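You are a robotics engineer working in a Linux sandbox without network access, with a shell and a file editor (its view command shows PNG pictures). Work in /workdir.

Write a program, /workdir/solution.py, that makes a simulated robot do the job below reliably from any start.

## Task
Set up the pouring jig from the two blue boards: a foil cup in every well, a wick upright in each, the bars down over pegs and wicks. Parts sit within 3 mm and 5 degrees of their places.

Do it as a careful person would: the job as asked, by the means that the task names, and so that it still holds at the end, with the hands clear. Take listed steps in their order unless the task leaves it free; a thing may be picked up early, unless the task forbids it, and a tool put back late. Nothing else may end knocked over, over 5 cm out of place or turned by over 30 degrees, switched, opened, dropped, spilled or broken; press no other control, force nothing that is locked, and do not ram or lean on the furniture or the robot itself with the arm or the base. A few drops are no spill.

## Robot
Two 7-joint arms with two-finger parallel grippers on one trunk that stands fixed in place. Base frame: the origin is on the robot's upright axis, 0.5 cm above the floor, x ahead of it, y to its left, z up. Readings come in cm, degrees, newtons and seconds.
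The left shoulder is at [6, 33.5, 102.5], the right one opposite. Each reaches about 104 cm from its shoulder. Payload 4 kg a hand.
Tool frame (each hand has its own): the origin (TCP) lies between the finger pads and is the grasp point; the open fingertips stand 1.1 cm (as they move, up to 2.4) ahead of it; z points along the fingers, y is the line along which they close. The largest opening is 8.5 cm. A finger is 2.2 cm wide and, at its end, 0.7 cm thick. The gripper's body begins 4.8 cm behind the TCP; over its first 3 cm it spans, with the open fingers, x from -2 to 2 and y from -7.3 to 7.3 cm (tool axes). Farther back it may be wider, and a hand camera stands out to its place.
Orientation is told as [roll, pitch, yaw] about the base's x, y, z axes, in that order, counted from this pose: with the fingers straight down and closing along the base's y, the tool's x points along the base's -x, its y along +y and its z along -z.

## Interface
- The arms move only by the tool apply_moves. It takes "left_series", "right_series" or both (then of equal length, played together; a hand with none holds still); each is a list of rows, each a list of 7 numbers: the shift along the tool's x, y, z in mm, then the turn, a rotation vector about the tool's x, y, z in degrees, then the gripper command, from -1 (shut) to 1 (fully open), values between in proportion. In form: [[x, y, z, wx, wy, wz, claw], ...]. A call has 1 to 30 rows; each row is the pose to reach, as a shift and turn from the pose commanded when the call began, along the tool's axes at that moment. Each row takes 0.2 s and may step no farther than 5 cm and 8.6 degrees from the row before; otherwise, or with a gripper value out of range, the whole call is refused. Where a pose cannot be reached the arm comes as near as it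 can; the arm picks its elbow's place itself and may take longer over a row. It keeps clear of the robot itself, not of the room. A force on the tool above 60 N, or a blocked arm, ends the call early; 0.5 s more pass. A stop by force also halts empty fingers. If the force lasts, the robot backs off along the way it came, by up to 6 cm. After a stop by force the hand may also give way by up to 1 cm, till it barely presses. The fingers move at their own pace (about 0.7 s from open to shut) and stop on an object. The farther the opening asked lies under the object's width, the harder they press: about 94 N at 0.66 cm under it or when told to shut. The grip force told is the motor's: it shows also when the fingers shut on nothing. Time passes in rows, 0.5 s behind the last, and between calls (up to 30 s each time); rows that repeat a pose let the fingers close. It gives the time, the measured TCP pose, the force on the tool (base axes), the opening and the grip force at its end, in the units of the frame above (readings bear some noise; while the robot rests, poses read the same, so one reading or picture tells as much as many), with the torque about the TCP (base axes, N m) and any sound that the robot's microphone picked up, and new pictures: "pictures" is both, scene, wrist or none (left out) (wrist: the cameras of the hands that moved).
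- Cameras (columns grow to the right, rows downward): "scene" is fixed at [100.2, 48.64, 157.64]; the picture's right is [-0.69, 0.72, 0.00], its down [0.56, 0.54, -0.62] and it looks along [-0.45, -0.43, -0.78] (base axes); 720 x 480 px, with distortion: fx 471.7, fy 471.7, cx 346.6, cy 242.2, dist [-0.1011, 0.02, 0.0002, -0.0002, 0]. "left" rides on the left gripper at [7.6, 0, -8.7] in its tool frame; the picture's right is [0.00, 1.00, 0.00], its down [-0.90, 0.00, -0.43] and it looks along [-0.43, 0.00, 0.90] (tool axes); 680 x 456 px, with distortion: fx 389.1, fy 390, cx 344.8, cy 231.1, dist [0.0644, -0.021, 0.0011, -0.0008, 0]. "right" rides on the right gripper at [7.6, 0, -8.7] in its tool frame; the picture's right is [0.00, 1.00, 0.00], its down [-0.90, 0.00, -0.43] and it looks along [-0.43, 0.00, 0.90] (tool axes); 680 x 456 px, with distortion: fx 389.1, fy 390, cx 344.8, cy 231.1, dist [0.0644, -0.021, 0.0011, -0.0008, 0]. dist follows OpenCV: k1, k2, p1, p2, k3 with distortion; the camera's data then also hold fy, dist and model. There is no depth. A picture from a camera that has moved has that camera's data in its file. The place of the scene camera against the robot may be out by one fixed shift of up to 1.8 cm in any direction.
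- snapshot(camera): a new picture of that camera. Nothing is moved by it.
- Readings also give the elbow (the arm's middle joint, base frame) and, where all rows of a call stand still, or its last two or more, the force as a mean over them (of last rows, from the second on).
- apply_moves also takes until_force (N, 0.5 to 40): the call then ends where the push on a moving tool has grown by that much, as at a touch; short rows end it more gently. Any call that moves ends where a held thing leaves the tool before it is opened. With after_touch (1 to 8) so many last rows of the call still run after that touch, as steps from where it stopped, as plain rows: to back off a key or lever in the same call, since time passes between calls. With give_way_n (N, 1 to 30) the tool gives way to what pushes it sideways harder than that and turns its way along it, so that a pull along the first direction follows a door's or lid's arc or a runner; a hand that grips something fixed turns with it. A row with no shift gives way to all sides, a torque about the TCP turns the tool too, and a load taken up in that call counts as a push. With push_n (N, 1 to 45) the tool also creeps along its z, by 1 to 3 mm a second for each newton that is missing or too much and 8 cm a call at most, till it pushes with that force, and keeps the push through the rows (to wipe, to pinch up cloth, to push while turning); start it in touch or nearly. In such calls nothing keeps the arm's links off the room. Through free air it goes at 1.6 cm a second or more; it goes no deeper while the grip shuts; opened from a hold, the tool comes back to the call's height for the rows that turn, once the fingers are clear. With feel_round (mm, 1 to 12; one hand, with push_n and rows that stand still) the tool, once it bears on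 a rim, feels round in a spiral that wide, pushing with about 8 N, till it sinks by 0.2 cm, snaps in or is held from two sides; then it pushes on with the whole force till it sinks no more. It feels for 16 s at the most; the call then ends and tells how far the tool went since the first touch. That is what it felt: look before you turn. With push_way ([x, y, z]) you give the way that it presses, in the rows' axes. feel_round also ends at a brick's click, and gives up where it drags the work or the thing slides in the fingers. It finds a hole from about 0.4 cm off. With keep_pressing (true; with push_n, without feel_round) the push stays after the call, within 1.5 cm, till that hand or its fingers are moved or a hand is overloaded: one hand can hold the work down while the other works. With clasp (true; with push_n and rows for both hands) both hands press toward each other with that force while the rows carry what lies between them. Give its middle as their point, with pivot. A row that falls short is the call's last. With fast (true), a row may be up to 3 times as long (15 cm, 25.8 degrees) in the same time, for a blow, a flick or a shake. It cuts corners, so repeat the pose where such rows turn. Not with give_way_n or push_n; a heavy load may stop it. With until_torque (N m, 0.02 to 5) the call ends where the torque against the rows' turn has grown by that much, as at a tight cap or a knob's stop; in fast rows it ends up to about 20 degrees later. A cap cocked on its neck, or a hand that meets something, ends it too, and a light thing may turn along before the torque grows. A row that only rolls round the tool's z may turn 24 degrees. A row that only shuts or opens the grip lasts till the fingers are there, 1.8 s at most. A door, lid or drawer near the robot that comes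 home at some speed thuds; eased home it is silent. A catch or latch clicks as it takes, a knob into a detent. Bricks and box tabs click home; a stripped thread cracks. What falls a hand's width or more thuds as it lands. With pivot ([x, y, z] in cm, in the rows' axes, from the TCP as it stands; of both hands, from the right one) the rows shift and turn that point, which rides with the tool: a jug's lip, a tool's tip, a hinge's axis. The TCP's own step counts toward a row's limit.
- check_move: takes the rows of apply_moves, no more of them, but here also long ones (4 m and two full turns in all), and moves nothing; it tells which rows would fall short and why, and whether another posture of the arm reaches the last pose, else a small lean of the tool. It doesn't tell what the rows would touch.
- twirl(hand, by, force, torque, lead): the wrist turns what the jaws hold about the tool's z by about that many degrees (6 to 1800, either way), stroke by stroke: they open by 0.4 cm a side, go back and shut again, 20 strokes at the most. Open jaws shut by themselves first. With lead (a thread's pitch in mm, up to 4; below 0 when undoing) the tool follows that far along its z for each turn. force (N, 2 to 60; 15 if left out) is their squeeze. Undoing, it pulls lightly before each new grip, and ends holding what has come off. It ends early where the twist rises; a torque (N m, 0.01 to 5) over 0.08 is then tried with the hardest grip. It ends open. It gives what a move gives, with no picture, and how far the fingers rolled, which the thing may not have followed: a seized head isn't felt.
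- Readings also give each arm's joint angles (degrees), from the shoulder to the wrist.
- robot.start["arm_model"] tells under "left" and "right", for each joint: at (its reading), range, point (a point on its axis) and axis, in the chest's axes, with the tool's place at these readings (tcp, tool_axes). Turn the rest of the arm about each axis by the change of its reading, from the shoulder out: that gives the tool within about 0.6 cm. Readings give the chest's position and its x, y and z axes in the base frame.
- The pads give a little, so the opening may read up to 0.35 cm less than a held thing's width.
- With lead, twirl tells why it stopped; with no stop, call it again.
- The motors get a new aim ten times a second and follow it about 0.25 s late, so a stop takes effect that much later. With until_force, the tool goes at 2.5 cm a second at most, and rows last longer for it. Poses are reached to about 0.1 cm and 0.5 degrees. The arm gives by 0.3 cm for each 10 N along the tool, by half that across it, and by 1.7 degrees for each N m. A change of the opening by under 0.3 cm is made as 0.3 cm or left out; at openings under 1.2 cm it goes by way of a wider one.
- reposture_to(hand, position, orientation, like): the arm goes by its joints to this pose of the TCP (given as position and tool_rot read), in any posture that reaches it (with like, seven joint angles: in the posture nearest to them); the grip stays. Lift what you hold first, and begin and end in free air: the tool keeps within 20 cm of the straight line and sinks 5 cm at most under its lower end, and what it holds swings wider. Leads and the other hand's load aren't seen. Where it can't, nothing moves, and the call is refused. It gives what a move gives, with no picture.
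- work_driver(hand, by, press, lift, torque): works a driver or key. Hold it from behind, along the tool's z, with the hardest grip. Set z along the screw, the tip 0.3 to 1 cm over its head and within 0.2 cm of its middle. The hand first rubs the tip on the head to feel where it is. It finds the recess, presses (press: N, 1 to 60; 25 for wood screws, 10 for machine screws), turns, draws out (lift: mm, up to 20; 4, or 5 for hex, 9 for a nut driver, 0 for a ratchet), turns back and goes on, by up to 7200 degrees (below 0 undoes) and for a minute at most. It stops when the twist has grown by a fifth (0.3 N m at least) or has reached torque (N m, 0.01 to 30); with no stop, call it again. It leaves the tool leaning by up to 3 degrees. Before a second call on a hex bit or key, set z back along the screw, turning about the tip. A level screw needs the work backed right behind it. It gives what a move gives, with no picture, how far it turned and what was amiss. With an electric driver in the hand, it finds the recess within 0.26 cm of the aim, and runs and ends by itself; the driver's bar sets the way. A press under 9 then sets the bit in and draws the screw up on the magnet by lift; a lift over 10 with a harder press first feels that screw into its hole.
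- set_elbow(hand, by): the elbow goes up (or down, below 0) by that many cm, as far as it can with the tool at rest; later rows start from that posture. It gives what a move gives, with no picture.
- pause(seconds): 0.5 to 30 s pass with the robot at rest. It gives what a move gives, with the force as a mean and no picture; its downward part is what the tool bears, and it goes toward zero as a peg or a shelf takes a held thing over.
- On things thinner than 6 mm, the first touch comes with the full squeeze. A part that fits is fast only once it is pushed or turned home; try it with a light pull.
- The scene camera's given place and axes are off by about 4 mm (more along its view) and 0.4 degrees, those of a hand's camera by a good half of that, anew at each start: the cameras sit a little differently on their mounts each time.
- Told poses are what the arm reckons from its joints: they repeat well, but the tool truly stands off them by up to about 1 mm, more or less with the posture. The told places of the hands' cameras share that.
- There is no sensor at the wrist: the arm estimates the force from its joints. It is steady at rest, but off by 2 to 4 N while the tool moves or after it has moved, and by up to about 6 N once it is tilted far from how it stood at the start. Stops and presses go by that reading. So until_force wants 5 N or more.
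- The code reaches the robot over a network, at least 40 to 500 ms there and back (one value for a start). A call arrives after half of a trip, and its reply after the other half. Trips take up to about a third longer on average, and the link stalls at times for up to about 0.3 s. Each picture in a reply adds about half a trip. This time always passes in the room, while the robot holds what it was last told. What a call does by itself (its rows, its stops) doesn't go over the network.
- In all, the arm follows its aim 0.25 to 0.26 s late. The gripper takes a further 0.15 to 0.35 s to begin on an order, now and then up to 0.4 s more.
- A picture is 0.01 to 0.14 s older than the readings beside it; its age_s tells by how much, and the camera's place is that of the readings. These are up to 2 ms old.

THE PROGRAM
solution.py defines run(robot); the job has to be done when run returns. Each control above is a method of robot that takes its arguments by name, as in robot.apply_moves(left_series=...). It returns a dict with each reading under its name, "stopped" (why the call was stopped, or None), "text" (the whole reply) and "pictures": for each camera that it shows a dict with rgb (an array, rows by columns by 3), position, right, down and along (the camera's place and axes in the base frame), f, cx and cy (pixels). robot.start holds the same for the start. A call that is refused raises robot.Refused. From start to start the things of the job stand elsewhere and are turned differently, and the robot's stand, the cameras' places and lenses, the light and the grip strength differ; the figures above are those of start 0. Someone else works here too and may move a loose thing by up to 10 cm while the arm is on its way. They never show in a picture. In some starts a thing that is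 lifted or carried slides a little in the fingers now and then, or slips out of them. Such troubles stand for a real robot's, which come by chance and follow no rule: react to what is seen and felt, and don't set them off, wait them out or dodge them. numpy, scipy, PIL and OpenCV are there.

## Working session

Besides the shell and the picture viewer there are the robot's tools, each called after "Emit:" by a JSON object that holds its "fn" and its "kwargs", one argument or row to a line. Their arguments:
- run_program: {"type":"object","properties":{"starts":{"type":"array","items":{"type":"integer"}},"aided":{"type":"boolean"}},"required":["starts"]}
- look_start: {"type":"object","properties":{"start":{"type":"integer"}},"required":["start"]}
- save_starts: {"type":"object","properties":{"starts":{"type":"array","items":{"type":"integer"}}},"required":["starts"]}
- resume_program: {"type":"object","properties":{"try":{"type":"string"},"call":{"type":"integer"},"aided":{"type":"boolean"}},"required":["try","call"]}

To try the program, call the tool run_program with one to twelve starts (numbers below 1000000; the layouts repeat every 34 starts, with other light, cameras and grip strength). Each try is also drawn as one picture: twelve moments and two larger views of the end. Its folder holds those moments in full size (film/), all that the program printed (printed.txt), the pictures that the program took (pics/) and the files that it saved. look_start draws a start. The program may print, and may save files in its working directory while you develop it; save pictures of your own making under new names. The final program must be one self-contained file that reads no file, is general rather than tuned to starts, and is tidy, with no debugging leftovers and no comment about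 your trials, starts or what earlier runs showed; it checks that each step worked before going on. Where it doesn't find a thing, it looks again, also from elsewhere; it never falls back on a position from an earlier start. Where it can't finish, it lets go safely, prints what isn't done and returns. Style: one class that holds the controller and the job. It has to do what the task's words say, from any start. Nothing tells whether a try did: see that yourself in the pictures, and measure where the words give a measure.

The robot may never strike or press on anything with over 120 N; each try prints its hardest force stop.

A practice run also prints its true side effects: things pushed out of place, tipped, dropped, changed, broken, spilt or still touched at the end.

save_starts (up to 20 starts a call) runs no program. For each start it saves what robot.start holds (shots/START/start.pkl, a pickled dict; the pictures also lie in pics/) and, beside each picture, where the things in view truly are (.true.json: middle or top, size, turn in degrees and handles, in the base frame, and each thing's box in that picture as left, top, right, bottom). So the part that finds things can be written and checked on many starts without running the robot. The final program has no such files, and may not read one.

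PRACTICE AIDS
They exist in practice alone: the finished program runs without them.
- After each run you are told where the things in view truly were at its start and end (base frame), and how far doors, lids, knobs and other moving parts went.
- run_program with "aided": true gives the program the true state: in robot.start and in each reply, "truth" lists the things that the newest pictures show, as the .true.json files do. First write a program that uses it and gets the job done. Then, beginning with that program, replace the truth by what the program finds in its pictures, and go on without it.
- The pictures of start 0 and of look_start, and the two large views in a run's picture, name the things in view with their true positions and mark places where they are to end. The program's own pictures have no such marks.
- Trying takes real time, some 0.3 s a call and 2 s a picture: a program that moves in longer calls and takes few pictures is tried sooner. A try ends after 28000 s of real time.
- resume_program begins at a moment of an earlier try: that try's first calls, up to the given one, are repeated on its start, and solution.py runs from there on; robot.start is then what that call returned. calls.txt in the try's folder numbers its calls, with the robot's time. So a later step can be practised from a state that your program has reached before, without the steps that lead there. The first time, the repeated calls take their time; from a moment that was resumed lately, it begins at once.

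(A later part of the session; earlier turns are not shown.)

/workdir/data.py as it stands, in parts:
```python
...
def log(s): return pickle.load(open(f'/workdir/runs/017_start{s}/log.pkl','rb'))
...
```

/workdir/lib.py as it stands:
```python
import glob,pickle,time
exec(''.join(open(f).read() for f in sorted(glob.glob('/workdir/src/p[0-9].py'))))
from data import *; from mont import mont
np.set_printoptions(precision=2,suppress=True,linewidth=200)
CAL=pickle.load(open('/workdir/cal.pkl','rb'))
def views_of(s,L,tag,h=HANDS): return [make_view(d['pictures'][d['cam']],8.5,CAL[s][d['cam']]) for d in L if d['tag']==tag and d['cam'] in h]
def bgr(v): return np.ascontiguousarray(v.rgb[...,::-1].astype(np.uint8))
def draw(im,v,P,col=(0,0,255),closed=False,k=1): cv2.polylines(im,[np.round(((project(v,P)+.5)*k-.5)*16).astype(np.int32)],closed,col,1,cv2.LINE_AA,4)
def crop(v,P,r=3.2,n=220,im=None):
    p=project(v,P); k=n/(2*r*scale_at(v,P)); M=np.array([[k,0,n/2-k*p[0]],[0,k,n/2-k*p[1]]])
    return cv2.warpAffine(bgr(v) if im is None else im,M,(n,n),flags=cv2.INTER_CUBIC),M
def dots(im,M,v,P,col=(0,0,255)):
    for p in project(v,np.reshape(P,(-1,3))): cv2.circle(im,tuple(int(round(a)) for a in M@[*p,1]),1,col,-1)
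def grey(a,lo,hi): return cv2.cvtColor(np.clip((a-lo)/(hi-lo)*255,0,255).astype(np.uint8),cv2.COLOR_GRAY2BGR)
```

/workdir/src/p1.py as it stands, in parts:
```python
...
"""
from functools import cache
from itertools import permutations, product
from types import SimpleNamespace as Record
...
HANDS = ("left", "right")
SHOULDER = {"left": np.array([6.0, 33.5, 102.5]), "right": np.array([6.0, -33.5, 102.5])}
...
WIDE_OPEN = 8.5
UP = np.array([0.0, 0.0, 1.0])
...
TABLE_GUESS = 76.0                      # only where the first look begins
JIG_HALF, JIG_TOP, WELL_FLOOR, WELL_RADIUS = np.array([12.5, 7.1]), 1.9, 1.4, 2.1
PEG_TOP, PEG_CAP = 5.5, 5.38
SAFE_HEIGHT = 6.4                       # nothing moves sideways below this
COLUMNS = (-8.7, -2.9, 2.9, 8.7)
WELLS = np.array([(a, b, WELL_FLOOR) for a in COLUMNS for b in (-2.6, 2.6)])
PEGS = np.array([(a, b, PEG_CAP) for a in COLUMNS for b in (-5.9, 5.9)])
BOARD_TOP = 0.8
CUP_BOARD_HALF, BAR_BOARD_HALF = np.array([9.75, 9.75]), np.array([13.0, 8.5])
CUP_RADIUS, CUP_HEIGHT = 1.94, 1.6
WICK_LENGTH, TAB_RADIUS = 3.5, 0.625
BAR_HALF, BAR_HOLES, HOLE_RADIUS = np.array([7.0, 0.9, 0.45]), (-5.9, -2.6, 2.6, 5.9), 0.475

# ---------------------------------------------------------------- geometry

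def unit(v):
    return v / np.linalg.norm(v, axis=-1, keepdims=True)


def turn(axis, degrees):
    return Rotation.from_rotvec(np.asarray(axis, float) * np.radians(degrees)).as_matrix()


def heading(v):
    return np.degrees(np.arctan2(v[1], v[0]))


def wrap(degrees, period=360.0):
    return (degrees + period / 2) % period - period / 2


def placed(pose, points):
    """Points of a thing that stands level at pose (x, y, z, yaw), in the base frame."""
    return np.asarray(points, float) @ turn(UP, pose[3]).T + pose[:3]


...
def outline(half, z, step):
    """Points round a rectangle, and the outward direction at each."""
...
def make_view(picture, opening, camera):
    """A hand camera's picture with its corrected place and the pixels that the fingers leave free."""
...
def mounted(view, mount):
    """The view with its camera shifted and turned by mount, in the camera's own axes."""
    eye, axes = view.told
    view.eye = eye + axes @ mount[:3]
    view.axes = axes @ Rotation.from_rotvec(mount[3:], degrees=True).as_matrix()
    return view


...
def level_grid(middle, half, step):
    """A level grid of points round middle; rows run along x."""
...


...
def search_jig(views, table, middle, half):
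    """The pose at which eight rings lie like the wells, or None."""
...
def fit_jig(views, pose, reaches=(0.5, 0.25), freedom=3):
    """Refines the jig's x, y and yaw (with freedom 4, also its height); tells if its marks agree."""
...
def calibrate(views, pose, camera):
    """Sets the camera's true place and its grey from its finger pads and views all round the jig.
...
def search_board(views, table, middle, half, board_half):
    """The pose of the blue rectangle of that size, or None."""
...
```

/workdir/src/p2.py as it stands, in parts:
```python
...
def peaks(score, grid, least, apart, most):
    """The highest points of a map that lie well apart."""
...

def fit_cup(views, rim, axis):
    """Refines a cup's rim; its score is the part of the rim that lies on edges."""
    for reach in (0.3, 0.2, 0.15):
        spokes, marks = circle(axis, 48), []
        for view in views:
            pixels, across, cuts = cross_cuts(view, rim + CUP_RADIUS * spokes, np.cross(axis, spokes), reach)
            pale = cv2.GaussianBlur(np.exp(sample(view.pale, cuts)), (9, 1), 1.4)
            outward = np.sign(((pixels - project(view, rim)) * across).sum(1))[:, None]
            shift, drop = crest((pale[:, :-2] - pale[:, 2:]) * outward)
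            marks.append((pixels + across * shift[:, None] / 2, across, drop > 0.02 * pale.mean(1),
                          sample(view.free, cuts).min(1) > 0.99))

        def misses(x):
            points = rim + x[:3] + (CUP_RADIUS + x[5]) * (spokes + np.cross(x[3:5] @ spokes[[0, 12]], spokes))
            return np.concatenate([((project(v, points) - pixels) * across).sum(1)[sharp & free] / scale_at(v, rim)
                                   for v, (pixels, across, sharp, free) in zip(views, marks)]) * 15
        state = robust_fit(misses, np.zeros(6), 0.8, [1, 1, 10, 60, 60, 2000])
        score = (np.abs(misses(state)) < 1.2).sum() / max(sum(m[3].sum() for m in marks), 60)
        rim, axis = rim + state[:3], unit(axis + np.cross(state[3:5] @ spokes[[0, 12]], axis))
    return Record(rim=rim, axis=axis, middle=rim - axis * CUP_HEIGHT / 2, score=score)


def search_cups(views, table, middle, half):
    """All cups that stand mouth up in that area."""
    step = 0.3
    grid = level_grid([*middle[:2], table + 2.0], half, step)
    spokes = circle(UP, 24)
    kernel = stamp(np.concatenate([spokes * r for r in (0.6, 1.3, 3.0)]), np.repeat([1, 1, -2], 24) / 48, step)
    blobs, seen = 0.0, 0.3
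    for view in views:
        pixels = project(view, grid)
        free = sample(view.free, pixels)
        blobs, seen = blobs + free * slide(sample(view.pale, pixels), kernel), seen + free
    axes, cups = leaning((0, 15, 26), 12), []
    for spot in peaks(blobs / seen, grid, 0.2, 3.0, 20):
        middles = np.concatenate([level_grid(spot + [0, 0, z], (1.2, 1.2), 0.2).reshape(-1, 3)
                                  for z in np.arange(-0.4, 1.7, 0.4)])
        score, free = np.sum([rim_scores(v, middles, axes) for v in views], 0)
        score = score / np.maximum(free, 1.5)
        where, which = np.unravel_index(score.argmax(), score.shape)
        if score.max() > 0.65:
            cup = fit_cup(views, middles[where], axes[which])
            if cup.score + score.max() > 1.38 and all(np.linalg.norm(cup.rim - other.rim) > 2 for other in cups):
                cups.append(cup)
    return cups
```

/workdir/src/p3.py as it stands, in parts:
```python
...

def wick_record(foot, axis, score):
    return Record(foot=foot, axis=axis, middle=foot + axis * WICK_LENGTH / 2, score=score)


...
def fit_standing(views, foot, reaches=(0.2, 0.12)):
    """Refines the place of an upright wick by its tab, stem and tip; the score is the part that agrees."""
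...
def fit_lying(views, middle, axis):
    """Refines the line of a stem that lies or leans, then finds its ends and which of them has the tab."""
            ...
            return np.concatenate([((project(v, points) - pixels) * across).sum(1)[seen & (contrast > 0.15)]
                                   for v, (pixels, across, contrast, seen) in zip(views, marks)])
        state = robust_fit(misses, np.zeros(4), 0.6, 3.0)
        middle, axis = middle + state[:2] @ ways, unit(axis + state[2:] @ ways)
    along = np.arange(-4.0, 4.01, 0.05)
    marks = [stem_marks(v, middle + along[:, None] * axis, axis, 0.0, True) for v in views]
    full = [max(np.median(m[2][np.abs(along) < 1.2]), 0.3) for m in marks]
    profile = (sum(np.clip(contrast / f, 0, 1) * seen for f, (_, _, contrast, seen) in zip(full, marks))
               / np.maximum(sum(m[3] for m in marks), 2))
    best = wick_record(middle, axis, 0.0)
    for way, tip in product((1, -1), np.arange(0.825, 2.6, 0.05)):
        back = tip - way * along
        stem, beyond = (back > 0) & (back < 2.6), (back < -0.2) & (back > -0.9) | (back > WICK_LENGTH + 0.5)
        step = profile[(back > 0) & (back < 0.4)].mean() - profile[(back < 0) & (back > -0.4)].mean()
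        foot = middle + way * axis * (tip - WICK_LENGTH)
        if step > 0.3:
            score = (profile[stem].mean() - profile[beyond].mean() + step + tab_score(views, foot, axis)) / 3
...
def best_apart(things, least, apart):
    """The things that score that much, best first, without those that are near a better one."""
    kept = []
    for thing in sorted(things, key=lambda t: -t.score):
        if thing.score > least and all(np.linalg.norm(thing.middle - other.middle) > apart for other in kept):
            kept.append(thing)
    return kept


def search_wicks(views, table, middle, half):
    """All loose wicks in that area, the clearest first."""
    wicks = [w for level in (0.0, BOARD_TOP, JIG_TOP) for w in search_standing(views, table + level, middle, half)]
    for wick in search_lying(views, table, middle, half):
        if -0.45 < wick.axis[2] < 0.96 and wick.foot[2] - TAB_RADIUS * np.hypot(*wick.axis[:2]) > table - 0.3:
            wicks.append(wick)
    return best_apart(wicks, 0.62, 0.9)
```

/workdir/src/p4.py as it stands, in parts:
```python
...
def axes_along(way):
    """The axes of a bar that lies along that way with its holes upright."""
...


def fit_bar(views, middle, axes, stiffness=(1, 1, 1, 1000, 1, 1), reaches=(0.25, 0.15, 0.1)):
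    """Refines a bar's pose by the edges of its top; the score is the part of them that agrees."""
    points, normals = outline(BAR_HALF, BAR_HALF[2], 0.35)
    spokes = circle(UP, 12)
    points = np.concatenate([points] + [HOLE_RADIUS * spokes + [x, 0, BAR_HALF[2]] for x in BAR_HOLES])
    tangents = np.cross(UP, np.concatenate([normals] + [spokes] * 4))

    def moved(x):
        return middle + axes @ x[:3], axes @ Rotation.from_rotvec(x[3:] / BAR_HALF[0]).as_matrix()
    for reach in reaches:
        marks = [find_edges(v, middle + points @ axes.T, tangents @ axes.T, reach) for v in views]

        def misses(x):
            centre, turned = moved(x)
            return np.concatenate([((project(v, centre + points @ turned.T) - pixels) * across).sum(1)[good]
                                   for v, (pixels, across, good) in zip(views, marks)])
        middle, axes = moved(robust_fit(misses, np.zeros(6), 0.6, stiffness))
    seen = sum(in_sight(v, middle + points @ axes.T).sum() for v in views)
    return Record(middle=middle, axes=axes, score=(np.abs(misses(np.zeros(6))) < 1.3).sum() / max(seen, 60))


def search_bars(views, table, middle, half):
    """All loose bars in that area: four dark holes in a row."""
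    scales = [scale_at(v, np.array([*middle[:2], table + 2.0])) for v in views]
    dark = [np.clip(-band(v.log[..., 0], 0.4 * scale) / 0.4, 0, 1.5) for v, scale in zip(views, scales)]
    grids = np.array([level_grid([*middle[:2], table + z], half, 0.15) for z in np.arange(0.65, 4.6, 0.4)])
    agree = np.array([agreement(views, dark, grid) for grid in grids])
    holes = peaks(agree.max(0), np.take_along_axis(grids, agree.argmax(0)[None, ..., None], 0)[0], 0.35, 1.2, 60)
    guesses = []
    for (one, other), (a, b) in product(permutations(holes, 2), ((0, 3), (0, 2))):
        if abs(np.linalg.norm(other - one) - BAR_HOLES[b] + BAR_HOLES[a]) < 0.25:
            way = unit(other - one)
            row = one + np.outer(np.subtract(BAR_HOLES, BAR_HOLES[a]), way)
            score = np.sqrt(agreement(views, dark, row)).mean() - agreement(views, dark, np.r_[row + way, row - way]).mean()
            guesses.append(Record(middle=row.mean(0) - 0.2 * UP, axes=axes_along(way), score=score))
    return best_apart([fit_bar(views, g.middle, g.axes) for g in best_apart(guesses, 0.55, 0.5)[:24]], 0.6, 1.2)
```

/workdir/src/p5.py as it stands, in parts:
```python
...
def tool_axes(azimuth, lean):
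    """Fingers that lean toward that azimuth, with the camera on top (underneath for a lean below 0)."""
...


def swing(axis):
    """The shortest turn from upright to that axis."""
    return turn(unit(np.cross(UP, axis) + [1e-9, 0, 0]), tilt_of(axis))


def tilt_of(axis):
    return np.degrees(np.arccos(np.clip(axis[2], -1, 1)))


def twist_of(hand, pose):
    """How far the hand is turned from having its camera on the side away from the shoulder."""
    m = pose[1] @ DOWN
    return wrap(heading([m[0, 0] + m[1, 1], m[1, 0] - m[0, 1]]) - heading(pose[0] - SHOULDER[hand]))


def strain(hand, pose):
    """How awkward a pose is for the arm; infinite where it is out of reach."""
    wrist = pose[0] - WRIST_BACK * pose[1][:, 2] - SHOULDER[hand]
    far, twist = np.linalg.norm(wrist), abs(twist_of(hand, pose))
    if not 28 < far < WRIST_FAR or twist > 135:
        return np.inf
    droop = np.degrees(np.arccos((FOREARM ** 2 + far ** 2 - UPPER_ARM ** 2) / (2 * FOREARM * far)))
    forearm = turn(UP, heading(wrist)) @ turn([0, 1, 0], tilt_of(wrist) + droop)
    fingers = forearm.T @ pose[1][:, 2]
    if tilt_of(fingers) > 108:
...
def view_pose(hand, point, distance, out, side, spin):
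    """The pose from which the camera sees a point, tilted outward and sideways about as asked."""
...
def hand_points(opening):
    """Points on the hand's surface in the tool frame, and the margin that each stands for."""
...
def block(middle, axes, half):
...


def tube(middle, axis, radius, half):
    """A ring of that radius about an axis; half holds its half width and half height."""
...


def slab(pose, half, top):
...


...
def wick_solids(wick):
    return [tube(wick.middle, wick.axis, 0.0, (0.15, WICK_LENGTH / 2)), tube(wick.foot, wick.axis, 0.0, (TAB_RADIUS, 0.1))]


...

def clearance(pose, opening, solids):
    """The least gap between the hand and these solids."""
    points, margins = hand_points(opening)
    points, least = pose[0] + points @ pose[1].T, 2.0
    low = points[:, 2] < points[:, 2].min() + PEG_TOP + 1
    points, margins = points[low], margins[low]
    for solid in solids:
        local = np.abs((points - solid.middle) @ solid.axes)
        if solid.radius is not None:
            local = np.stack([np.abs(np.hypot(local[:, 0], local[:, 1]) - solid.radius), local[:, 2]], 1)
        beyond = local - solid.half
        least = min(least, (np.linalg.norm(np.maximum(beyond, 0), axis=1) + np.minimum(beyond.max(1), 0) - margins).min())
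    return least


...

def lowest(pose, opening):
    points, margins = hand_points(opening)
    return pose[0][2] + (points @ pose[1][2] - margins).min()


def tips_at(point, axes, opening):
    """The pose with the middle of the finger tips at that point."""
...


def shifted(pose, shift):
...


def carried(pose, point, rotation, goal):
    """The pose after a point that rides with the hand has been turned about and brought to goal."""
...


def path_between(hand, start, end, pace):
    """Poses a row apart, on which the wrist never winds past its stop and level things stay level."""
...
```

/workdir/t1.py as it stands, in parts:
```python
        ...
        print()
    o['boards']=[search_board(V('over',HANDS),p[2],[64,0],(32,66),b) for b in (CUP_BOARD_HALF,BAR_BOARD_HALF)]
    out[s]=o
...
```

```bash
cd /workdir && python3 - <<'E'
import re
def sub(f,*pairs):
    s=open(f).read()
    for a,b in pairs:
        assert a in s,(f,a); s=s.replace(a,b)
    open(f,'w').write(s)
sub('src/p1.py',("    return Rotation.from_rotvec(np.asarray(axis, float) * np.radians(degrees)).as_matrix()","    return cv2.Rodrigues(np.asarray(axis, float) * np.radians(degrees))[0]"),
("def placed(",'''def tilt_of(axis):
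    return np.degrees(np.arctan2(np.hypot(axis[0], axis[1]), axis[2]))


def swing(axis):
    """The shortest turn from upright to that axis."""
    return turn(unit(np.array([1e-9 - axis[1], axis[0], 0.0])), tilt_of(axis))


def thing_at(middle, axes, score=1.0):
    """A cup, wick or bar; the last of its axes is upright once it is in place."""
    return Record(middle=middle, axes=axes, axis=axes[:, 2], score=score)


def distance(one, other):
    return np.linalg.norm(one.middle - other.middle)


def placed('''))
s=open('src/p5.py').read()
a=s.index('def swing'); b=s.index('def twist_of'); s=s[:a]+s[b:]
a=s.index('def clearance'); b=s.index('def lowest')
s=s[:a]+'''def gaps(points, solid):
    local = np.abs((points - solid.middle) @ solid.axes)
    if solid.radius is not None:
        local = np.stack([np.abs(np.hypot(local[:, 0], local[:, 1]) - solid.radius), local[:, 2]], 1)
    beyond = local - solid.half
    return np.linalg.norm(np.maximum(beyond, 0), axis=1) + np.minimum(beyond.max(1), 0)


def crowding(pose, opening, solids):
    """What the narrow gaps round the hand cost; infinite where the hand would touch."""
    points, margins = hand_points(opening)
    points = pose[0] + points @ pose[1].T
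    low = points[:, 2] < points[:, 2].min() + SAFE_HEIGHT
    least = np.array([(gaps(points[low], solid) - margins[low]).min() for solid in solids])
    return np.inf if least.min() < 0.02 else 5.0 * (np.maximum(0.6 - least, 0) ** 2).sum()


def cheapest(hand, options, opening, solids):
    """Of options (cost, pose), the one that costs least with the arm's strain and the crowding added."""
    best = np.inf, None
    for cost, pose in sorted(((cost + strain(hand, pose), pose) for cost, pose in options), key=lambda o: o[0]):
        if cost >= best[0]:
            break
        best = min(best, (cost + crowding(pose, opening, solids), pose), key=lambda o: o[0])
    return best


'''+s[b:]
s=s.replace("tube(wick.foot, wick.axis","tube(foot_of(wick), wick.axis")
open('src/p5.py','w').write(s)
sub('src/p2.py',('def fit_cup(views, rim, axis):','def fit_cup(views, cup):'),
('    for reach in (0.3, 0.2, 0.15):\n','    rim, axis = cup.middle + cup.axis * CUP_HEIGHT / 2, cup.axis\n    for reach in (0.3, 0.2, 0.15):\n'),
('Record(rim=rim, axis=axis, middle=rim - axis * CUP_HEIGHT / 2, score=score)','thing_at(rim - axis * CUP_HEIGHT / 2, swing(axis), score)'),
('fit_cup(views, middles[where], axes[which])','fit_cup(views, thing_at(middles[where] - axes[which] * CUP_HEIGHT / 2, swing(axes[which])))'),
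("""            if cup.score + score.max() > 1.38 and all(np.linalg.norm(cup.rim - other.rim) > 2 for other in cups):
                cups.append(cup)
    return cups""","""            cups.append(thing_at(cup.middle, cup.axes, (cup.score + score.max()) / 2))
    return best_apart(cups, 0.69, 2.0)"""),("0.2, 3.0, 20)","0.2, 3.0, 36)"))
sub('src/p3.py',('''def wick_record(foot, axis, score):
    return Record(foot=foot, axis=axis, middle=foot + axis * WICK_LENGTH / 2, score=score)
''','''def wick_on(foot, axis, score):
    return thing_at(foot + axis * WICK_LENGTH / 2, swing(axis), score)


def foot_of(wick):
    return wick.middle - wick.axis * WICK_LENGTH / 2
'''),('wick_record','wick_on'),('wick.foot[2]','foot_of(wick)[2]'),
('np.linalg.norm(thing.middle - other.middle) > apart','distance(thing, other) > apart'),
('def search_wicks','''def fit_wick(views, wick):
    return fit_standing(views, foot_of(wick)) if tilt_of(wick.axis) < 5 else fit_lying(views, wick.middle, wick.axis)


def search_wicks'''),("np.maximum(sum(m[3] for m in marks), 2))","np.maximum(sum(m[3] for m in marks), min(len(views), 2)))"))
E
cat > sub.py <<'E'
def sub(f,*pairs):
    s=open('/workdir/src/'+f+'.py').read()
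    for a,b in pairs:
        assert a in s,(f,a); s=s.replace(a,b)
    open('/workdir/src/'+f+'.py','w').write(s)
def put(f,name,text):
    """replace def `name` (function or method) by text"""
    import re
    s=open('/workdir/src/'+f+'.py').read()
    m=re.search(r'^( *)def '+name+r'\(',s,re.M); ind=len(m.group(1))
    e=re.search(r'\n\n+(?= {0,%d}\S)'%ind,s[m.start():])
    end=m.start()+e.start() if e else len(s.rstrip())
    open('/workdir/src/'+f+'.py','w').write(s[:m.start()]+text.strip('\n')+s[end:])
E
cat >> src/p5.py <<'E'


def grip_poses(kind, thing, grip):
    """The poses, all round a thing, in which the hand holds it with that grip."""
    _, lean, ahead, height = grip
    return [tips_at(thing.middle + thing.axes @ turn(UP, azimuth) @ [ahead, 0, height],
                    thing.axes @ tool_axes(azimuth, lean), kind.width) for azimuth in kind.azimuths]


def crossing_poses(wick, lean):
    """Options (cost, pose) for pinching a lying wick with the fingers at that angle to its stem."""
    options = []
    for roll, along, depth in product((0, -8, 8, -16, 16), np.arange(1.0, 3.3, 0.3), (0.6, 0.3, 0.22, 0.15)):
        axes = wick.axes @ tool_axes(heading(wick.axis) + roll + 180 * (lean < 0), lean)
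        through = unit(axes[:, 2] - (axes[:, 2] @ wick.axis) * wick.axis)
        corner = 1.1 * np.clip(axes[:, 0] @ through / 0.3, -1, 1) * axes[:, 0]
        options.append((abs(roll) / 12 + 0.08 / depth ** 2 + 2 * max(along - 2.6, 0),
                        tips_at(foot_of(wick) + along * wick.axis + depth * through - corner, axes, 0.0)))
    return options


# How each kind of part is found and held. A grip is (cost, lean, and the finger tips' place from
# the part's middle: ahead and up). Level is the height of a seated part's middle.
CUP = Record(name="cup", hand="left", search=search_cups, fit=fit_cup, solids=cup_solids,
             width=3.85, opening=4.6, release=4.3, hang=1.0, azimuths=range(0, 360, 10),
             grips=[(abs(lean - 20) / 15, lean, 0.0, 1.1 * np.sin(np.radians(lean)) - 0.35) for lean in (10, 20, 30, 40)],
             seats=WELLS[:, :2], level=WELL_FLOOR + CUP_HEIGHT / 2, drop=0.12)
WICK = Record(name="wick", hand="right", search=search_wicks, fit=fit_wick, solids=wick_solids,
              width=0.2, opening=1.3, release=1.3, hang=2.6, azimuths=range(0, 360, 15),
              grips=[(abs(lean - 10) / 20, lean, 0.0, 0.6 + lean / 200) for lean in (0, 10, 20, 30, 38, 46)],
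              seats=WELLS[:, :2], level=WELL_FLOOR + 0.05 + WICK_LENGTH / 2, drop=0.08)
BAR = Record(name="bar", hand="right", search=search_bars, fit=fit_bar, solids=bar_solids,
             width=1.8, opening=2.6, release=2.6, hang=0.6, azimuths=(0, 180),
             grips=[(abs(lean - 20) / 20 - ahead / 2, lean, ahead, 1.1 * np.sin(np.radians(lean)) - 0.37)
                    for lean in (10, 20, 30, 38, 46) for ahead in (0.0, -1.5, -3.0)],
             seats=np.array([(a, 0.0) for a in COLUMNS]), level=WELL_FLOOR + CUP_HEIGHT + BAR_HALF[2], drop=0.15)
E
cat > src/p6.py <<'E'


class JigSetter:
    """The controller and the job. A step that did not work raises RuntimeError."""

    def __init__(self, robot):
        self.robot, self.state = robot, robot.start
        self.aim = {hand: self.pose(hand) for hand in HANDS}
        self.opening = dict.fromkeys(HANDS, WIDE_OPEN)
        self.camera = {hand: self.told_camera(hand) for hand in HANDS}
        self.table = TABLE_GUESS
        self.jig, self.board = {}, {}
        self.loose = {kind.name: [] for kind in (CUP, WICK, BAR)}
        self.seated = {kind.name: set() for kind in (CUP, WICK, BAR)}
        self.held = None
        self.failed = []

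    # ------------------------------------------------------------ moving

    def pose(self, hand):
        turned = Rotation.from_euler("xyz", self.state[hand + "_tool_rot"], degrees=True).as_matrix()
        return np.array(self.state[hand + "_position"], float), turned @ np.diag([-1.0, 1.0, -1.0])

    def arrived(self, hand):
        (position, axes), (aim, aim_axes) = self.pose(hand), self.aim[hand]
        return np.linalg.norm(position - aim) < 0.2 and np.linalg.norm(axes - aim_axes) < 0.025

    def send(self, hand, poses, **options):
        position, axes = self.aim[hand]
        rows = [[*(10 * (p - position) @ axes), *Rotation.from_matrix(axes.T @ a).as_rotvec(degrees=True),
                 2 * self.opening[hand] / WIDE_OPEN - 1] for p, a in poses]
        self.state = self.robot.apply_moves(**{hand + "_series": np.array(rows).tolist()}, **options)
        self.aim[hand] = self.pose(hand) if self.state["stopped"] else poses[-1]

    def follow(self, hand, poses, **options):
        """Runs the hand through these poses, one a row; tells whether it got to the last."""
        for first in range(0, len(poses), 21):
            self.send(hand, poses[first:first + 21], **options)
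            if not self.arrived(hand):
                self.send(hand, [self.aim[hand]] * 2)
            if self.state["stopped"] or not self.arrived(hand):
                self.aim[hand] = self.pose(hand)
                return False
        return True

    def move(self, hand, pose, pace, **options):
        return self.follow(hand, path_between(hand, self.aim[hand], pose, pace) + [pose], **options)

    def raised(self, pose):
        """The pose, lifted till the hand and what it holds are over the pegs."""
        floor = self.table + SAFE_HEIGHT + (self.held.kind.hang if self.held else 0.0)
        return shifted(pose, UP * max(floor - lowest(pose, 2.0), 0.0))

    def travel(self, hand, pose):
        """Goes to a pose, or right over it, without ever coming below the safe height."""
        for _ in range(2):
            path = path_between(hand, self.aim[hand], self.raised(pose), 3.0 if self.held else 4.0)
            there = self.follow(hand, [self.raised(p) for p in path + path[-1:]])
            self.check_hold()
            if there:
                return
        raise RuntimeError(f"the {hand} hand did not get where it was sent")

    def rise(self, hand):
        for _ in range(2):
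            if self.move(hand, self.raised(self.aim[hand]), 1.2):
                return

    def grip(self, hand, opening):
        self.opening[hand] = opening
        self.follow(hand, [self.aim[hand]])

    def park(self, hand):
        azimuth = 40 * np.sign(SHOULDER[hand][1])
        self.travel(hand, (SHOULDER[hand] + turn(UP, azimuth) @ [50, 0, 6], tool_axes(azimuth, 5)))

    # ------------------------------------------------------------ looking

    def told_camera(self, hand):
        picture, (position, axes) = self.robot.snapshot(camera=hand)["pictures"][hand], self.pose(hand)
        own = np.stack([picture[k] for k in ("right", "down", "along")], 1)
        return Record(told=((picture["position"] - position) @ axes, axes.T @ own), mount=np.zeros(6), grey=0.0)

    def picture(self, hand):
        picture = self.robot.snapshot(camera=hand)["pictures"][hand]
        return make_view(picture, self.state[hand + "_gripper_width"], self.camera[hand])

    def look(self, hand, middle, stations):
        """Pictures of a place from stations (aim outward, aim to the left, distance, tilts, spin)."""
        self.opening[hand] = self.opening[hand] if self.held else WIDE_OPEN
        middle, views = np.array([*middle[:2], self.table + 1.5]), []
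        outward = turn(UP, heading(middle - SHOULDER[hand]))
        for ahead, aside, *station in stations:
            pose = view_pose(hand, middle + outward @ [ahead, aside, 0], *station)
            if pose is not None:
                with suppress(RuntimeError):
                    self.travel(hand, pose)
                views.append(self.picture(hand))
        if not views:
            raise RuntimeError(f"a place is too far for the {hand} camera")
        return views

    def find_jig(self, hand, views):
        """Searches these views for the jig, then looks at it from right above."""
        pose = search_jig(views, self.table, (66, 0), (30, 45))
        if pose is not None:
            views = self.look(hand, pose, [(-3, 0, 30, 0, 0, 0), (-3, 0, 28, 12, 15, 0)])
            pose = search_jig(views[:1], self.table, pose, (24, 24))
        if pose is None:
            raise RuntimeError("the jig is not in sight")
        return pose, views

    def get_bearings(self):
        """Finds the table, the jig and the boards, and learns how each camera truly sits."""
        over = {}
        for hand in HANDS:
            over[hand] = self.look(hand, [62, 0.8 * SHOULDER[hand][1]], [(0, 0, 44, 0, 0, 0)])
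        for hand, other in (("right", "left"), ("left", "right")):
            self.park(other)
            pose, views = self.find_jig(hand, over["left"] + over["right"])
            self.jig[hand] = calibrate(views + self.look(hand, pose, CALIBRATION_STATIONS), pose, self.camera[hand])
            if self.jig[hand] is None:
                raise RuntimeError("the pictures of the jig do not agree")
            self.table = self.jig[hand][2]
        views = [mounted(view, self.camera[hand].mount) for hand in HANDS for view in over[hand]]
        for hand in HANDS:
            self.board[hand] = search_board(views, self.table, (64, SHOULDER[hand][1]), (32, 45), BOARD_HALF[hand])
            if self.board[hand] is None:
                raise RuntimeError("a blue board is not in sight")

    def track_jig(self, hand, views):
        """Brings the jig's pose up to date; where it has been moved, finds it anew and tells so."""
        pose, found = fit_jig(views, self.jig[hand])
        moved = not found
        if moved:
            pose, views = self.find_jig(hand, self.look(hand, self.jig[hand], [(-3, 0, 40, 0, 0, 0)]))
            pose, found = fit_jig(views, np.r_[pose[:2], self.jig[hand][2], pose[3]], (0.8, 0.5, 0.25))
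            pose[3] = self.jig[hand][3] + wrap(pose[3] - self.jig[hand][3], 180)
        if not found:
            raise RuntimeError("the jig is not in sight")
        self.jig[hand] = pose
        return moved

    def seat(self, kind, index):
        """A part of that kind as it is to end up."""
        jig = self.jig[kind.hand]
        return thing_at(placed(jig, [*kind.seats[index], kind.level]), turn(UP, jig[3] + 90))

    def inspect(self, kind):
        """Looks at the jig from all sides, and notes which seats hold a part that sits right."""
        hand = kind.hand
        views = self.look(hand, self.jig[hand], JIG_STATIONS)
        if self.track_jig(hand, views):
            views = self.look(hand, self.jig[hand], JIG_STATIONS)
        self.seated[kind.name] = {index for index in range(len(kind.seats)) if self.sits(kind, index, views)}
        return views

    def sits(self, kind, index, views):
        seat = self.seat(kind, index)
        part = kind.fit(views, seat)
        print("sits", kind.name, index, len(views), np.round(part.middle - seat.middle, 2), round(tilt_of(part.axis), 1), round(part.score, 2))  # DEBUG
        return part.score > 0.45 and distance(part, seat) < 0.3 and tilt_of(part.axis) < 5

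    def survey(self, kind, views):
        """Finds the loose parts on and round the board and the jig; looks farther where some are missing."""
        hand, empty = kind.hand, len(kind.seats) - len(self.seated[kind.name])
        board, jig = self.board[hand], self.jig[hand]
        views = views + self.look(hand, board, BOARD_STATIONS)
        for wider in (False, True):
            if wider:
                views = views + self.look(hand, board, WIDE_STATIONS)
            found = kind.search(views, self.table, (board + jig) / 2, np.abs(board - jig)[:2] / 2 + 22 + 8 * wider)
            self.loose[kind.name] = [
                part for part in found
                if min(gaps(part.middle[None], solid)[0] for solid in self.furniture(hand)[1:]) < 11 + 7 * wider
                and all(distance(part, self.seat(kind, index)) > 1.2 for index in self.seated[kind.name])]
            print("survey", kind.name, [(np.round(p.middle, 1).tolist(), round(tilt_of(p.axis)), round(float(p.score), 2)) for p in self.loose[kind.name]])  # DEBUG
            if sum(part.score > 0.75 for part in self.loose[kind.name]) >= empty:
                break
        if kind is WICK:
            self.loose["bar"] = search_bars(views, self.table, board, (24, 24))

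    # ------------------------------------------------------------ choosing grasps

    def furniture(self, hand):
        """The table, the jig and that hand's board."""
        jig = self.jig[hand]
        return [block(jig[:3] - 10 * UP, np.eye(3), (200, 200, 10)), slab(jig, JIG_HALF, JIG_TOP),
                slab(np.r_[self.board[hand][:2], jig[2], self.board[hand][3]], BOARD_HALF[hand], BOARD_TOP)]

    def solids(self, hand, but):
        """All that the hand has to keep off, but for one part."""
        solids = self.furniture(hand) + [tube(peg, UP, 0.0, (0.25, PEG_TOP))
                                         for peg in placed(self.jig[hand], PEGS * [1, 1, 0])]
        for kind in (CUP, WICK, BAR):
            for part in self.loose[kind.name] + [self.seat(kind, index) for index in self.seated[kind.name]]:
                if part is not but:
                    solids += kind.solids(part)
        return solids

    def doubt(self, pose):
        """What it costs to try a grasp again that is like one that failed."""
        return sum(2.0 * max(1 - np.linalg.norm(pose[1] - axes), 0) for position, axes in self.failed
                   if np.linalg.norm(pose[0] - position) < 3)

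    def best_pose(self, kind, part, grip, opening, solids):
        options = [(self.doubt(pose), pose) for pose in grip_poses(kind, part, grip)]
        return cheapest(kind.hand, options, opening, solids)

    def plan_transfer(self, kind, part, goal):
        """The best poses in which to take a part and to set it down at goal."""
        solids, plans = self.solids(kind.hand, part), []
        for grip in kind.grips:
            take_cost, take = self.best_pose(kind, part, grip, kind.opening, solids)
            put_cost, put = self.best_pose(kind, goal, grip, kind.release, solids)
            plans.append((grip[0] + take_cost + put_cost, take, put))
        cost, take, put = min(plans, key=lambda p: p[0])
        if not np.isfinite(cost):
            raise RuntimeError(f"no grasp reaches a {kind.name} and its seat")
        return take, put

    def free_spots(self, wick):
        """Places on the wicks' board that are far from all else."""
        board = np.r_[self.board["right"][:2], self.jig["right"][2], self.board["right"][3]]
        spots = placed(board, level_grid([0, 0, BOARD_TOP], BOARD_HALF["right"] - 3, 0.5).reshape(-1, 3))
        room = np.min([gaps(spots + 1.5 * UP, solid) for solid in self.solids("right", wick)[3:]], 0)
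        return peaks(room, spots, min(4.0, room.max() - 0.1), 5.0, 4)

    def plan_righting(self, wick):
        """Poses in which to take a lying wick and stand it up; failing that, to lay it down handier."""
        solids = self.solids("right", wick)
        spots, foot, plans = self.free_spots(wick), foot_of(wick), []
        for lean in np.r_[np.arange(20, 150, 7.5), -np.arange(20, 150, 7.5)]:
            options = [(cost + self.doubt(pose), pose) for cost, pose in crossing_poses(wick, lean)]
            if tilt_of(-options[0][1][1][:, 2]) > 62:
                continue
            take_cost, take = cheapest("right", options, WICK.opening, solids + wick_solids(wick)[1:])
            if take is None:
                continue
            upright = wick.axes.T @ take[1]
            options = []
            for spot, azimuth in product(spots, range(0, 360, 15)):
                for slant in (0, 10, 20):
                    rotation = turn(UP, azimuth) @ turn(upright[:, 1], -slant * np.sign(lean)) @ wick.axes.T
                    goal = spot + UP * (0.15 + TAB_RADIUS * np.sin(np.radians(slant)))
                    options.append(((slant / 20) ** 2 + (abs(lean) - slant) / 30, carried(take, foot, rotation, goal)))
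                rotation = turn(UP, azimuth) @ turn(unit(np.cross(UP, wick.axis)), LYING_TILT - tilt_of(wick.axis))
                awry = abs(wrap(heading(-rotation @ wick.axis) - heading(spot - SHOULDER["right"])))
                options.append((5 + awry / 30, carried(take, wick.middle, rotation, spot + 0.7 * UP)))
            put_cost, put = cheapest("right", options, WICK.release, solids)
            plans.append((take_cost + put_cost, take, put))
        cost, take, put = min(plans + [(np.inf, None, None)], key=lambda p: p[0])
        if not np.isfinite(cost):
            raise RuntimeError("no grasp reaches a lying wick")
        print("righting", round(cost, 1), [(round(tilt_of(-p[1][:, 2])), round(twist_of("right", p))) for p in (take, put)])  # DEBUG
        return take, put

    # ------------------------------------------------------------ taking and placing

    def approach(self, kind, part, plan):
        """Measures a part from close by, plans with it, and makes sure from right above that it is still there."""
        hand = kind.hand
        views = self.look(hand, part.middle, CLOSE_STATIONS)
        found = [p for p in kind.search(views, self.table, part.middle, (kind.span, kind.span)) if distance(p, part) < 1.5]
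        if not found:
            raise RuntimeError(f"a {kind.name} is not where it was seen")
        vars(part).update(vars(max(found, key=lambda p: p.score - distance(p, part) / 3)))
        take, put = plan()
        self.travel(hand, take)
        view = self.picture(hand)
        again = kind.fit([view], part)
        print("approach", kind.name, np.round(part.middle, 2), round(part.score, 2), np.round(again.middle - part.middle, 2), round(again.score, 2), round(tilt_of(-put[1][:, 2])))  # DEBUG
        if again.score < 0.5 or distance(again, part) > 0.6:
            raise RuntimeError(f"a {kind.name} has been moved")
        return shifted(take, kind.fit(views + [view], part).middle - part.middle), put

    def take(self, kind, pose, touch=False):
        """Goes down round a part, grips it and lifts it. With touch, the fingers first feel for the surface."""
        hand, closing = kind.hand, pose[1][:, 1]
        self.failed.append(pose)
        near = shifted(pose, 1.5 * (UP - closing[2] * closing))
        self.grip(hand, kind.opening)
        path = [self.raised(near)] + path_between(hand, self.raised(near), near, 0.5) + path_between(hand, near, pose, 0.3)
        reached = self.follow(hand, path + [pose], until_force=8)
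        if touch and self.pose(hand)[0][2] < pose[0][2] + 0.2:
            if not (reached and self.move(hand, shifted(pose, -0.6 * UP), 0.08, until_force=6)):
                self.move(hand, shifted(self.aim[hand], 0.1 * UP), 0.3)
        elif not reached:
            raise RuntimeError(f"something is in the way beside a {kind.name}")
        self.close_on(kind)
        self.held = Record(kind=kind, taken=self.aim[hand])
        self.rise(hand)
        self.check_hold()

    def close_on(self, kind):
        """Grips a part. On a foil cup the fingers come in by tiny steps, only till they feel it."""
        if kind is not CUP:
            return self.grip(kind.hand, max(kind.width - 0.6, 0.0))
        for opening in (3.84, 3.79, 3.74, 3.69, 3.64):
            if self.opening[kind.hand] < opening + 0.35:
                self.grip(kind.hand, opening + 0.4)
            self.grip(kind.hand, opening)
            if self.state[kind.hand + "_grip_force"] > 0.35:
                return
        raise RuntimeError("the fingers found no cup")

    def check_hold(self):
        if self.held:
            kind = self.held.kind
            if "left the" in (self.state["stopped"] or "") or not 0.4 < self.state[kind.hand + "_gripper_width"] / kind.width < 2:
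                self.held = None
                raise RuntimeError(f"the {kind.name} is not in the fingers")

    def put(self, pose):
        """Lowers what is held to that pose, lets go and rises clear."""
        kind, hand = self.held.kind, self.held.kind.hand
        over, near = self.raised(pose), shifted(pose, 0.8 * UP)
        path = path_between(hand, self.aim[hand], over, 0.5) + [over] + path_between(hand, over, near, kind.pace)
        reached = self.follow(hand, path + path_between(hand, near, pose, 0.2) + [pose], until_force=8)
        self.check_hold()
        if not reached and self.pose(hand)[0][2] > pose[0][2] + 0.4:
            raise RuntimeError(f"a {kind.name} caught on something on its way down")
        self.held = None
        self.grip(hand, kind.release)
        self.rise(hand)

    def transfer(self, kind, part, index):
        hand, planned = kind.hand, self.seat(kind, index)
        take, put = self.approach(kind, part, lambda: self.plan_transfer(kind, part, planned))
        self.take(kind, take)
        self.loose[kind.name] = [p for p in self.loose[kind.name] if p is not part]
        self.travel(hand, put)
        view = self.picture(hand)
        if self.track_jig(hand, [view]):
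            raise RuntimeError("the jig has been moved")
        seat = self.seat(kind, index)
        self.put(carried(put, planned.middle, seat.axes @ planned.axes.T, seat.middle + kind.drop * UP))
        self.grip(hand, WIDE_OPEN)
        self.sits(kind, index, [self.picture(hand)])
        self.failed.pop()
        self.seated[kind.name].add(index)

    def stand_up(self, wick):
        take, put = self.approach(WICK, wick, lambda: self.plan_righting(wick))
        flat = min(gaps((take[0] + hand_points(0.0)[0] @ take[1].T), s).min() for s in self.furniture("right")) < 0.35
        self.take(WICK, take, flat)
        self.travel("right", put)
        self.put(put)
        self.failed.pop()
        rotation = put[1] @ take[1].T
        vars(wick).update(vars(thing_at(put[0] + rotation @ (wick.middle - take[0]), swing(rotation @ wick.axis))))
        if tilt_of(wick.axis) < 30:
            vars(wick).update(vars(wick_on(foot_of(wick), UP, 1.0)))

    def let_go(self, hand):
        """Puts back what the hand still holds, and leaves it open over the pegs."""
        self.rise(hand)
        if self.held:
            with suppress(RuntimeError):
                self.travel(hand, self.held.taken)
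                self.put(shifted(self.held.taken, 0.1 * UP))
        if self.held:
            kind, self.held = self.held.kind, None
            self.grip(hand, kind.release)
        self.rise(hand)

    # ------------------------------------------------------------ the job

    def fill(self, kind):
        """Brings a part to every seat of that kind; tells whether all of them sit right in the end."""
        self.table = self.jig[kind.hand][2]
        for _ in range(3):
            try:
                done = set(self.seated[kind.name])  # TEMP
                views = self.inspect(kind)
                self.seated[kind.name] |= done  # TEMP
                empty = [i for i in range(len(kind.seats)) if i not in self.seated[kind.name]]
                if not empty:
                    return True
                self.survey(kind, views)
                for part in sorted(self.loose[kind.name][:len(empty)], key=lambda p: tilt_of(p.axis) > 10):
                    for _ in range(3):
                        if kind is WICK and tilt_of(part.axis) > 10:
                            self.stand_up(part)
                    self.transfer(kind, part, empty.pop())
            except RuntimeError as mishap:
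                print(f"Looking again: {mishap}.")
                self.let_go(kind.hand)
        return False

    def run(self):
        self.get_bearings()
        self.fill(CUP)
        self.park("left")
        if self.fill(WICK):
            self.fill(BAR)
        self.park("right")


def run(robot):
    JigSetter(robot).run()
E
python3 - <<'E'
from sub import *
sub('p1',("from functools import cache\n","from contextlib import suppress\nfrom functools import cache\n"),
("CUP_BOARD_HALF, BAR_BOARD_HALF = np.array([9.75, 9.75]), np.array([13.0, 8.5])",'BOARD_HALF = {"left": np.array([9.75, 9.75]), "right": np.array([13.0, 8.5])}'),
("""

# ---------------------------------------------------------------- geometry""","""
# Where a camera looks from: its aim's shift outward and to the left, its distance, its tilt outward
# and to the left, and its spin.
CALIBRATION_STATIONS = [(0, 0, 22, 0, 20, 60), (-7, 0, 22, -10, 0, 25), (0, 0, 22, 0, -20, -60),
                        (0, 9, 22, 20, 0, -25), (0, 0, 17, 8, 0, 0), (0, -9, 22, 10, 0, 10)]
JIG_STATIONS = [(-2, 5, 22, -5, -22, 0), (-2, 4, 22, 25, 0, 0), (-2, -4, 22, 25, 0, 0), (-2, -5, 22, -5, 22, 0),
                (-2, 0, 24, -8, 0, 0)]
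BOARD_STATIONS = [(-8, 8, 27, 10, -10, 0), (2, 8, 27, 0, -10, 0), (3, 0, 27, -3, 0, 0),
                  (2, -8, 27, 0, 10, 0), (-8, -8, 27, 10, 10, 0), (-9, 0, 27, 12, 0, 0)]
WIDE_STATIONS = [(17 * np.cos(a) - 3, 19 * np.sin(a), 30, 5, 0, 0) for a in np.radians(range(180, -180, -40))]
CLOSE_STATIONS = [(-1, 0, 21, 18, -18, 0), (-1, 0, 21, 8, 22, 0)]


# ---------------------------------------------------------------- geometry"""))
sub('p5',("drop=0.12)","drop=0.12, span=5.0, pace=0.5)"),("drop=0.08)","drop=0.08, span=3.0, pace=0.5)"),("drop=0.15)","drop=0.15, span=8.0, pace=0.2)"))
E
cat > src/dbg.py <<'E'


import pickle as _pk, builtins as _b, traceback as _tb
_LOG = []; _TXT = []
def print(*a):
    _TXT.append(f"[{len(_LOG)}] " + " ".join(str(x) for x in a))
    if str(a[0])[:1].isupper(): _b.print(_TXT[-1])
class _Proxy:
    def __init__(s, r): s.r = r; s.start = r.start; s.Refused = r.Refused
    def __getattr__(s, n):
        def f(**k):
            o = getattr(s.r, n)(**k)
            d = dict(o); d['pictures'] = {c: {**p, 'rgb': None} for c, p in (o.get('pictures') or {}).items()}
            _LOG.append((n, k, d))
            if o.get('stopped'): print('stop', o['stopped'])
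            return o
        return f
def run(robot):
    try: MAIN
    except Exception: _b.print(_tb.format_exc()[-1500:])
    finally:
        _pk.dump(({k: v for k, v in robot.start.items() if k != 'pictures'}, _LOG), open('log.pkl', 'wb')); open('notes.txt', 'w').write('\n'.join(_TXT) + '\n')
E
cat > build.py <<'E'
import glob,sys,os
s=''.join(open(f).read() for f in sorted(glob.glob('/workdir/src/p[0-9].py')))
mode=sys.argv[1] if len(sys.argv)>1 else 'dbg'
if mode=='final': s=''.join(l for l in s.splitlines(True) if '# DEBUG' not in l)
else:
    if mode!='dbg': s+=open(f'/workdir/src/{mode}.py').read()
    s+=open('/workdir/src/dbg.py').read().replace('MAIN','JigSetter(_Proxy(robot)).run()' if mode=='dbg' else 'experiment(_Proxy(robot))')
open('/workdir/solution.py','w').write(s); compile(s,'solution.py','exec'); print(len(s.splitlines()),'lines')
E
sed -i 's/for b in (CUP_BOARD_HALF,BAR_BOARD_HALF)/for b in BOARD_HALF.values()/' t1.py
python3 build.py
cat > t7.py <<'E'
from lib import *
import sys
class Fake(JigSetter):
    def __init__(s): s.failed=[]; s.held=None; s.loose={k:[] for k in ('cup','wick','bar')}; s.seated={k:set() for k in s.loose}
d=lambda h,p:(round(tilt_of(-p[1][:,2])),round(twist_of(h,p)))
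for s in ([int(a) for a in sys.argv[1:]] or S):
    L=log(s); j=Fake(); j.jig={h:CAL[s]['jig'+h] for h in HANDS}; j.board=dict(zip(HANDS,CAL[s]['boards'])); j.table=z=j.jig['right'][2]
    V=views_of(s,L,'wicks')+views_of(s,L,'bars'); t0=time.time()
    j.loose['cup']=search_cups(views_of(s,L,'cups')+views_of(s,L,'over',['left']),z,j.board['left'],(24,24))
    j.loose['wick']=search_wicks(V,z,j.board['right'],(22,26))[:8]; j.loose['bar']=search_bars(V,z,j.board['right'],(22,26))
    print(s,[len(v) for v in j.loose.values()])
    for kind in (CUP,WICK,BAR):
        o=[]
        for i,p in enumerate(sorted(j.loose[kind.name],key=lambda p:tilt_of(p.axis)>10)):
            try:
                if kind is WICK and tilt_of(p.axis)>10: t1=time.time(); j.plan_righting(p); o.append(round(time.time()-t1))
                else: a,b=j.plan_transfer(kind,p,j.seat(kind,i)); o.append('%d,%d>%d,%d'%(*d(kind.hand,a),*d(kind.hand,b)))
            except RuntimeError as e: o.append('FAIL')
            j.loose[kind.name]=[q for q in j.loose[kind.name] if q is not p]; j.seated[kind.name].add(i)
        print('  ',*o)
E
python3 t7.py 35 48 53 55 60 67
```

```text
1246 lines
35 [7, 8, 4]
   FAIL FAIL FAIL FAIL FAIL FAIL FAILTraceback (most recent call last):
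  File "/workdir/t7.py", line 16, in <module>
    if kind is WICK and tilt_of(p.axis)>10: t1=time.time(); j.plan_righting(p); o.append(round(time.time()-t1))
                                                            ~~~~~~~~~~~~~~~^^^
  File "<string>", line 1070, in plan_righting
NameError: name 'LYING_TILT' is not defined
```

```bash
cd /workdir && python3 - <<'E'
from sub import *
sub('p1',("WICK_LENGTH, TAB_RADIUS = 3.5, 0.625","WICK_LENGTH, TAB_RADIUS, LYING_TILT = 3.5, 0.625, 98.5"))
sub('p5',("np.radians(lean)) - 0.35)","np.radians(lean)) - 0.25)"))
E
python3 t7.py 35 48 53 55 60 67; wc -l src/p?.py
```

```text
35 [7, 8, 4]
   19,-42>20,24 22,-32>20,3 19,61>20,40 20,-2>20,28 6,-11>20,45 26,15>20,33 19,32>20,49
righting 5.7 [(14, 57), (38, -49)]
   30,22>30,-25 30,-29>30,-8 20,39>20,-7 30,45>30,-4 10,-7>10,-3 20,-7>20,-1 10,7>10,1 5
  357 src/p1.py
   81 src/p2.py
  166 src/p3.py
   46 src/p4.py
  173 src/p5.py
  401 src/p6.py
 1224 totalTraceback (most recent call last):
  File "/workdir/t7.py", line 14, in <module>
    for i,p in enumerate(sorted(j.loose[kind.name],key=lambda p:tilt_of(p.axis)>10)):
                         ~~~~~~^^^^^^^^^^^^^^^^^^^^^^^^^^^^^^^^^^^^^^^^^^^^^^^^^^^^
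  File "/workdir/t7.py", line 14, in <lambda>
    for i,p in enumerate(sorted(j.loose[kind.name],key=lambda p:tilt_of(p.axis)>10)):
                                                                        ^^^^^^
AttributeError: 'types.SimpleNamespace' object has no attribute 'axis'. Did you mean: 'axes'?
```

```bash
cd /workdir && python3 - <<'E'
from sub import *
sub('p4',("def fit_bar(views, middle, axes, stiffness","def fit_bar(views, bar, stiffness"),
("    points, normals = outline(BAR_HALF","    middle, axes = bar.middle, bar.axes\n    points, normals = outline(BAR_HALF"),
("Record(middle=middle, axes=axes, score=(np.abs","thing_at(middle, axes, (np.abs"),
("Record(middle=row.mean(0) - 0.2 * UP, axes=axes_along(way), score=score)","thing_at(row.mean(0) - 0.2 * UP, axes_along(way), score)"),
("fit_bar(views, g.middle, g.axes)","fit_bar(views, g)"))
E
python3 t7.py 35 48 53 55 60 67; python3 build.py
```

```text
35 [7, 8, 4]
   19,-42>20,24 22,-32>20,3 19,61>20,40 20,-2>20,28 6,-11>20,45 26,15>20,33 19,32>20,49
righting 5.7 [(14, 57), (38, -49)]
   30,22>30,-25 30,-29>30,-8 20,39>20,-7 30,45>30,-4 10,-7>10,-3 20,-7>20,-1 10,7>10,1 6
   38,-13>38,-39 20,-7>20,-36 20,-4>20,-32 20,-10>20,-29
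48 [8, 8, 4]
   19,46>20,31 21,-37>20,-1 20,13>20,47 18,39>20,35 19,112>20,51 5,-1>20,39 16,37>20,56 23,87>20,43
righting 3.8 [(61, 97), (25, -4)]
righting 6.9 [(7, -22), (11, 5)]
righting 10.5 [(3, -115), (4, 0)]
   10,6>10,-12 10,-2>10,6 10,-2>10,-8 10,3>10,-5 10,-7>10,-4 14 5 14
   10,3>10,-41 10,-1>10,-37 10,-8>10,-33 20,-4>20,-28
53 [8, 8, 4]
   19,13>20,-14 19,2>20,-48 20,3>20,-26 20,-3>20,-60 30,4>30,-28 FAIL 35,-113>40,-29 FAIL
righting 8.8 [(11, -4), (12, 132)]
   10,-3>10,9 10,6>10,5 10,3>10,-18 10,-2>10,-7 10,5>10,-15 10,-2>10,-4 10,1>10,-13 2
   20,2>20,53 20,11>20,56 20,8>20,59 20,5>20,61
55 [8, 8, 4]
   19,29>20,28 21,-3>20,-4 20,-39>20,43 21,-2>20,31 21,-8>20,48 18,48>20,36 15,42>20,53 19,-122>20,40
righting 9.5 [(18, -11), (19, -121)]
   10,-2>10,-12 20,16>20,6 10,3>10,-9 10,2>10,-6 10,-3>10,-5 10,-3>10,-2 10,2>10,0 2
   20,-1>20,-41 20,-7>20,-38 20,2>20,-34 20,-4>20,-30
60 [8, 8, 5]
   20,-50>20,30 19,26>20,-2 20,0>20,45 21,53>20,33 21,33>20,49 18,32>20,37 8,-2>30,54 7,23>20,41
righting 10.9 [(21, -135), (19, -22)]
righting 5.7 [(38, 80), (45, 59)]
   20,5>20,-6 20,0>20,-4 10,2>10,-3 20,-2>20,-1 10,5>10,1 10,-3>10,3 7 11
1247 linesTraceback (most recent call last):
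  File "/workdir/t7.py", line 17, in <module>
    else: a,b=j.plan_transfer(kind,p,j.seat(kind,i)); o.append('%d,%d>%d,%d'%(*d(kind.hand,a),*d(kind.hand,b)))
                                     ~~~~~~^^^^^^^^
  File "<string>", line 971, in seat
IndexError: index 4 is out of bounds for axis 0 with size 4
```

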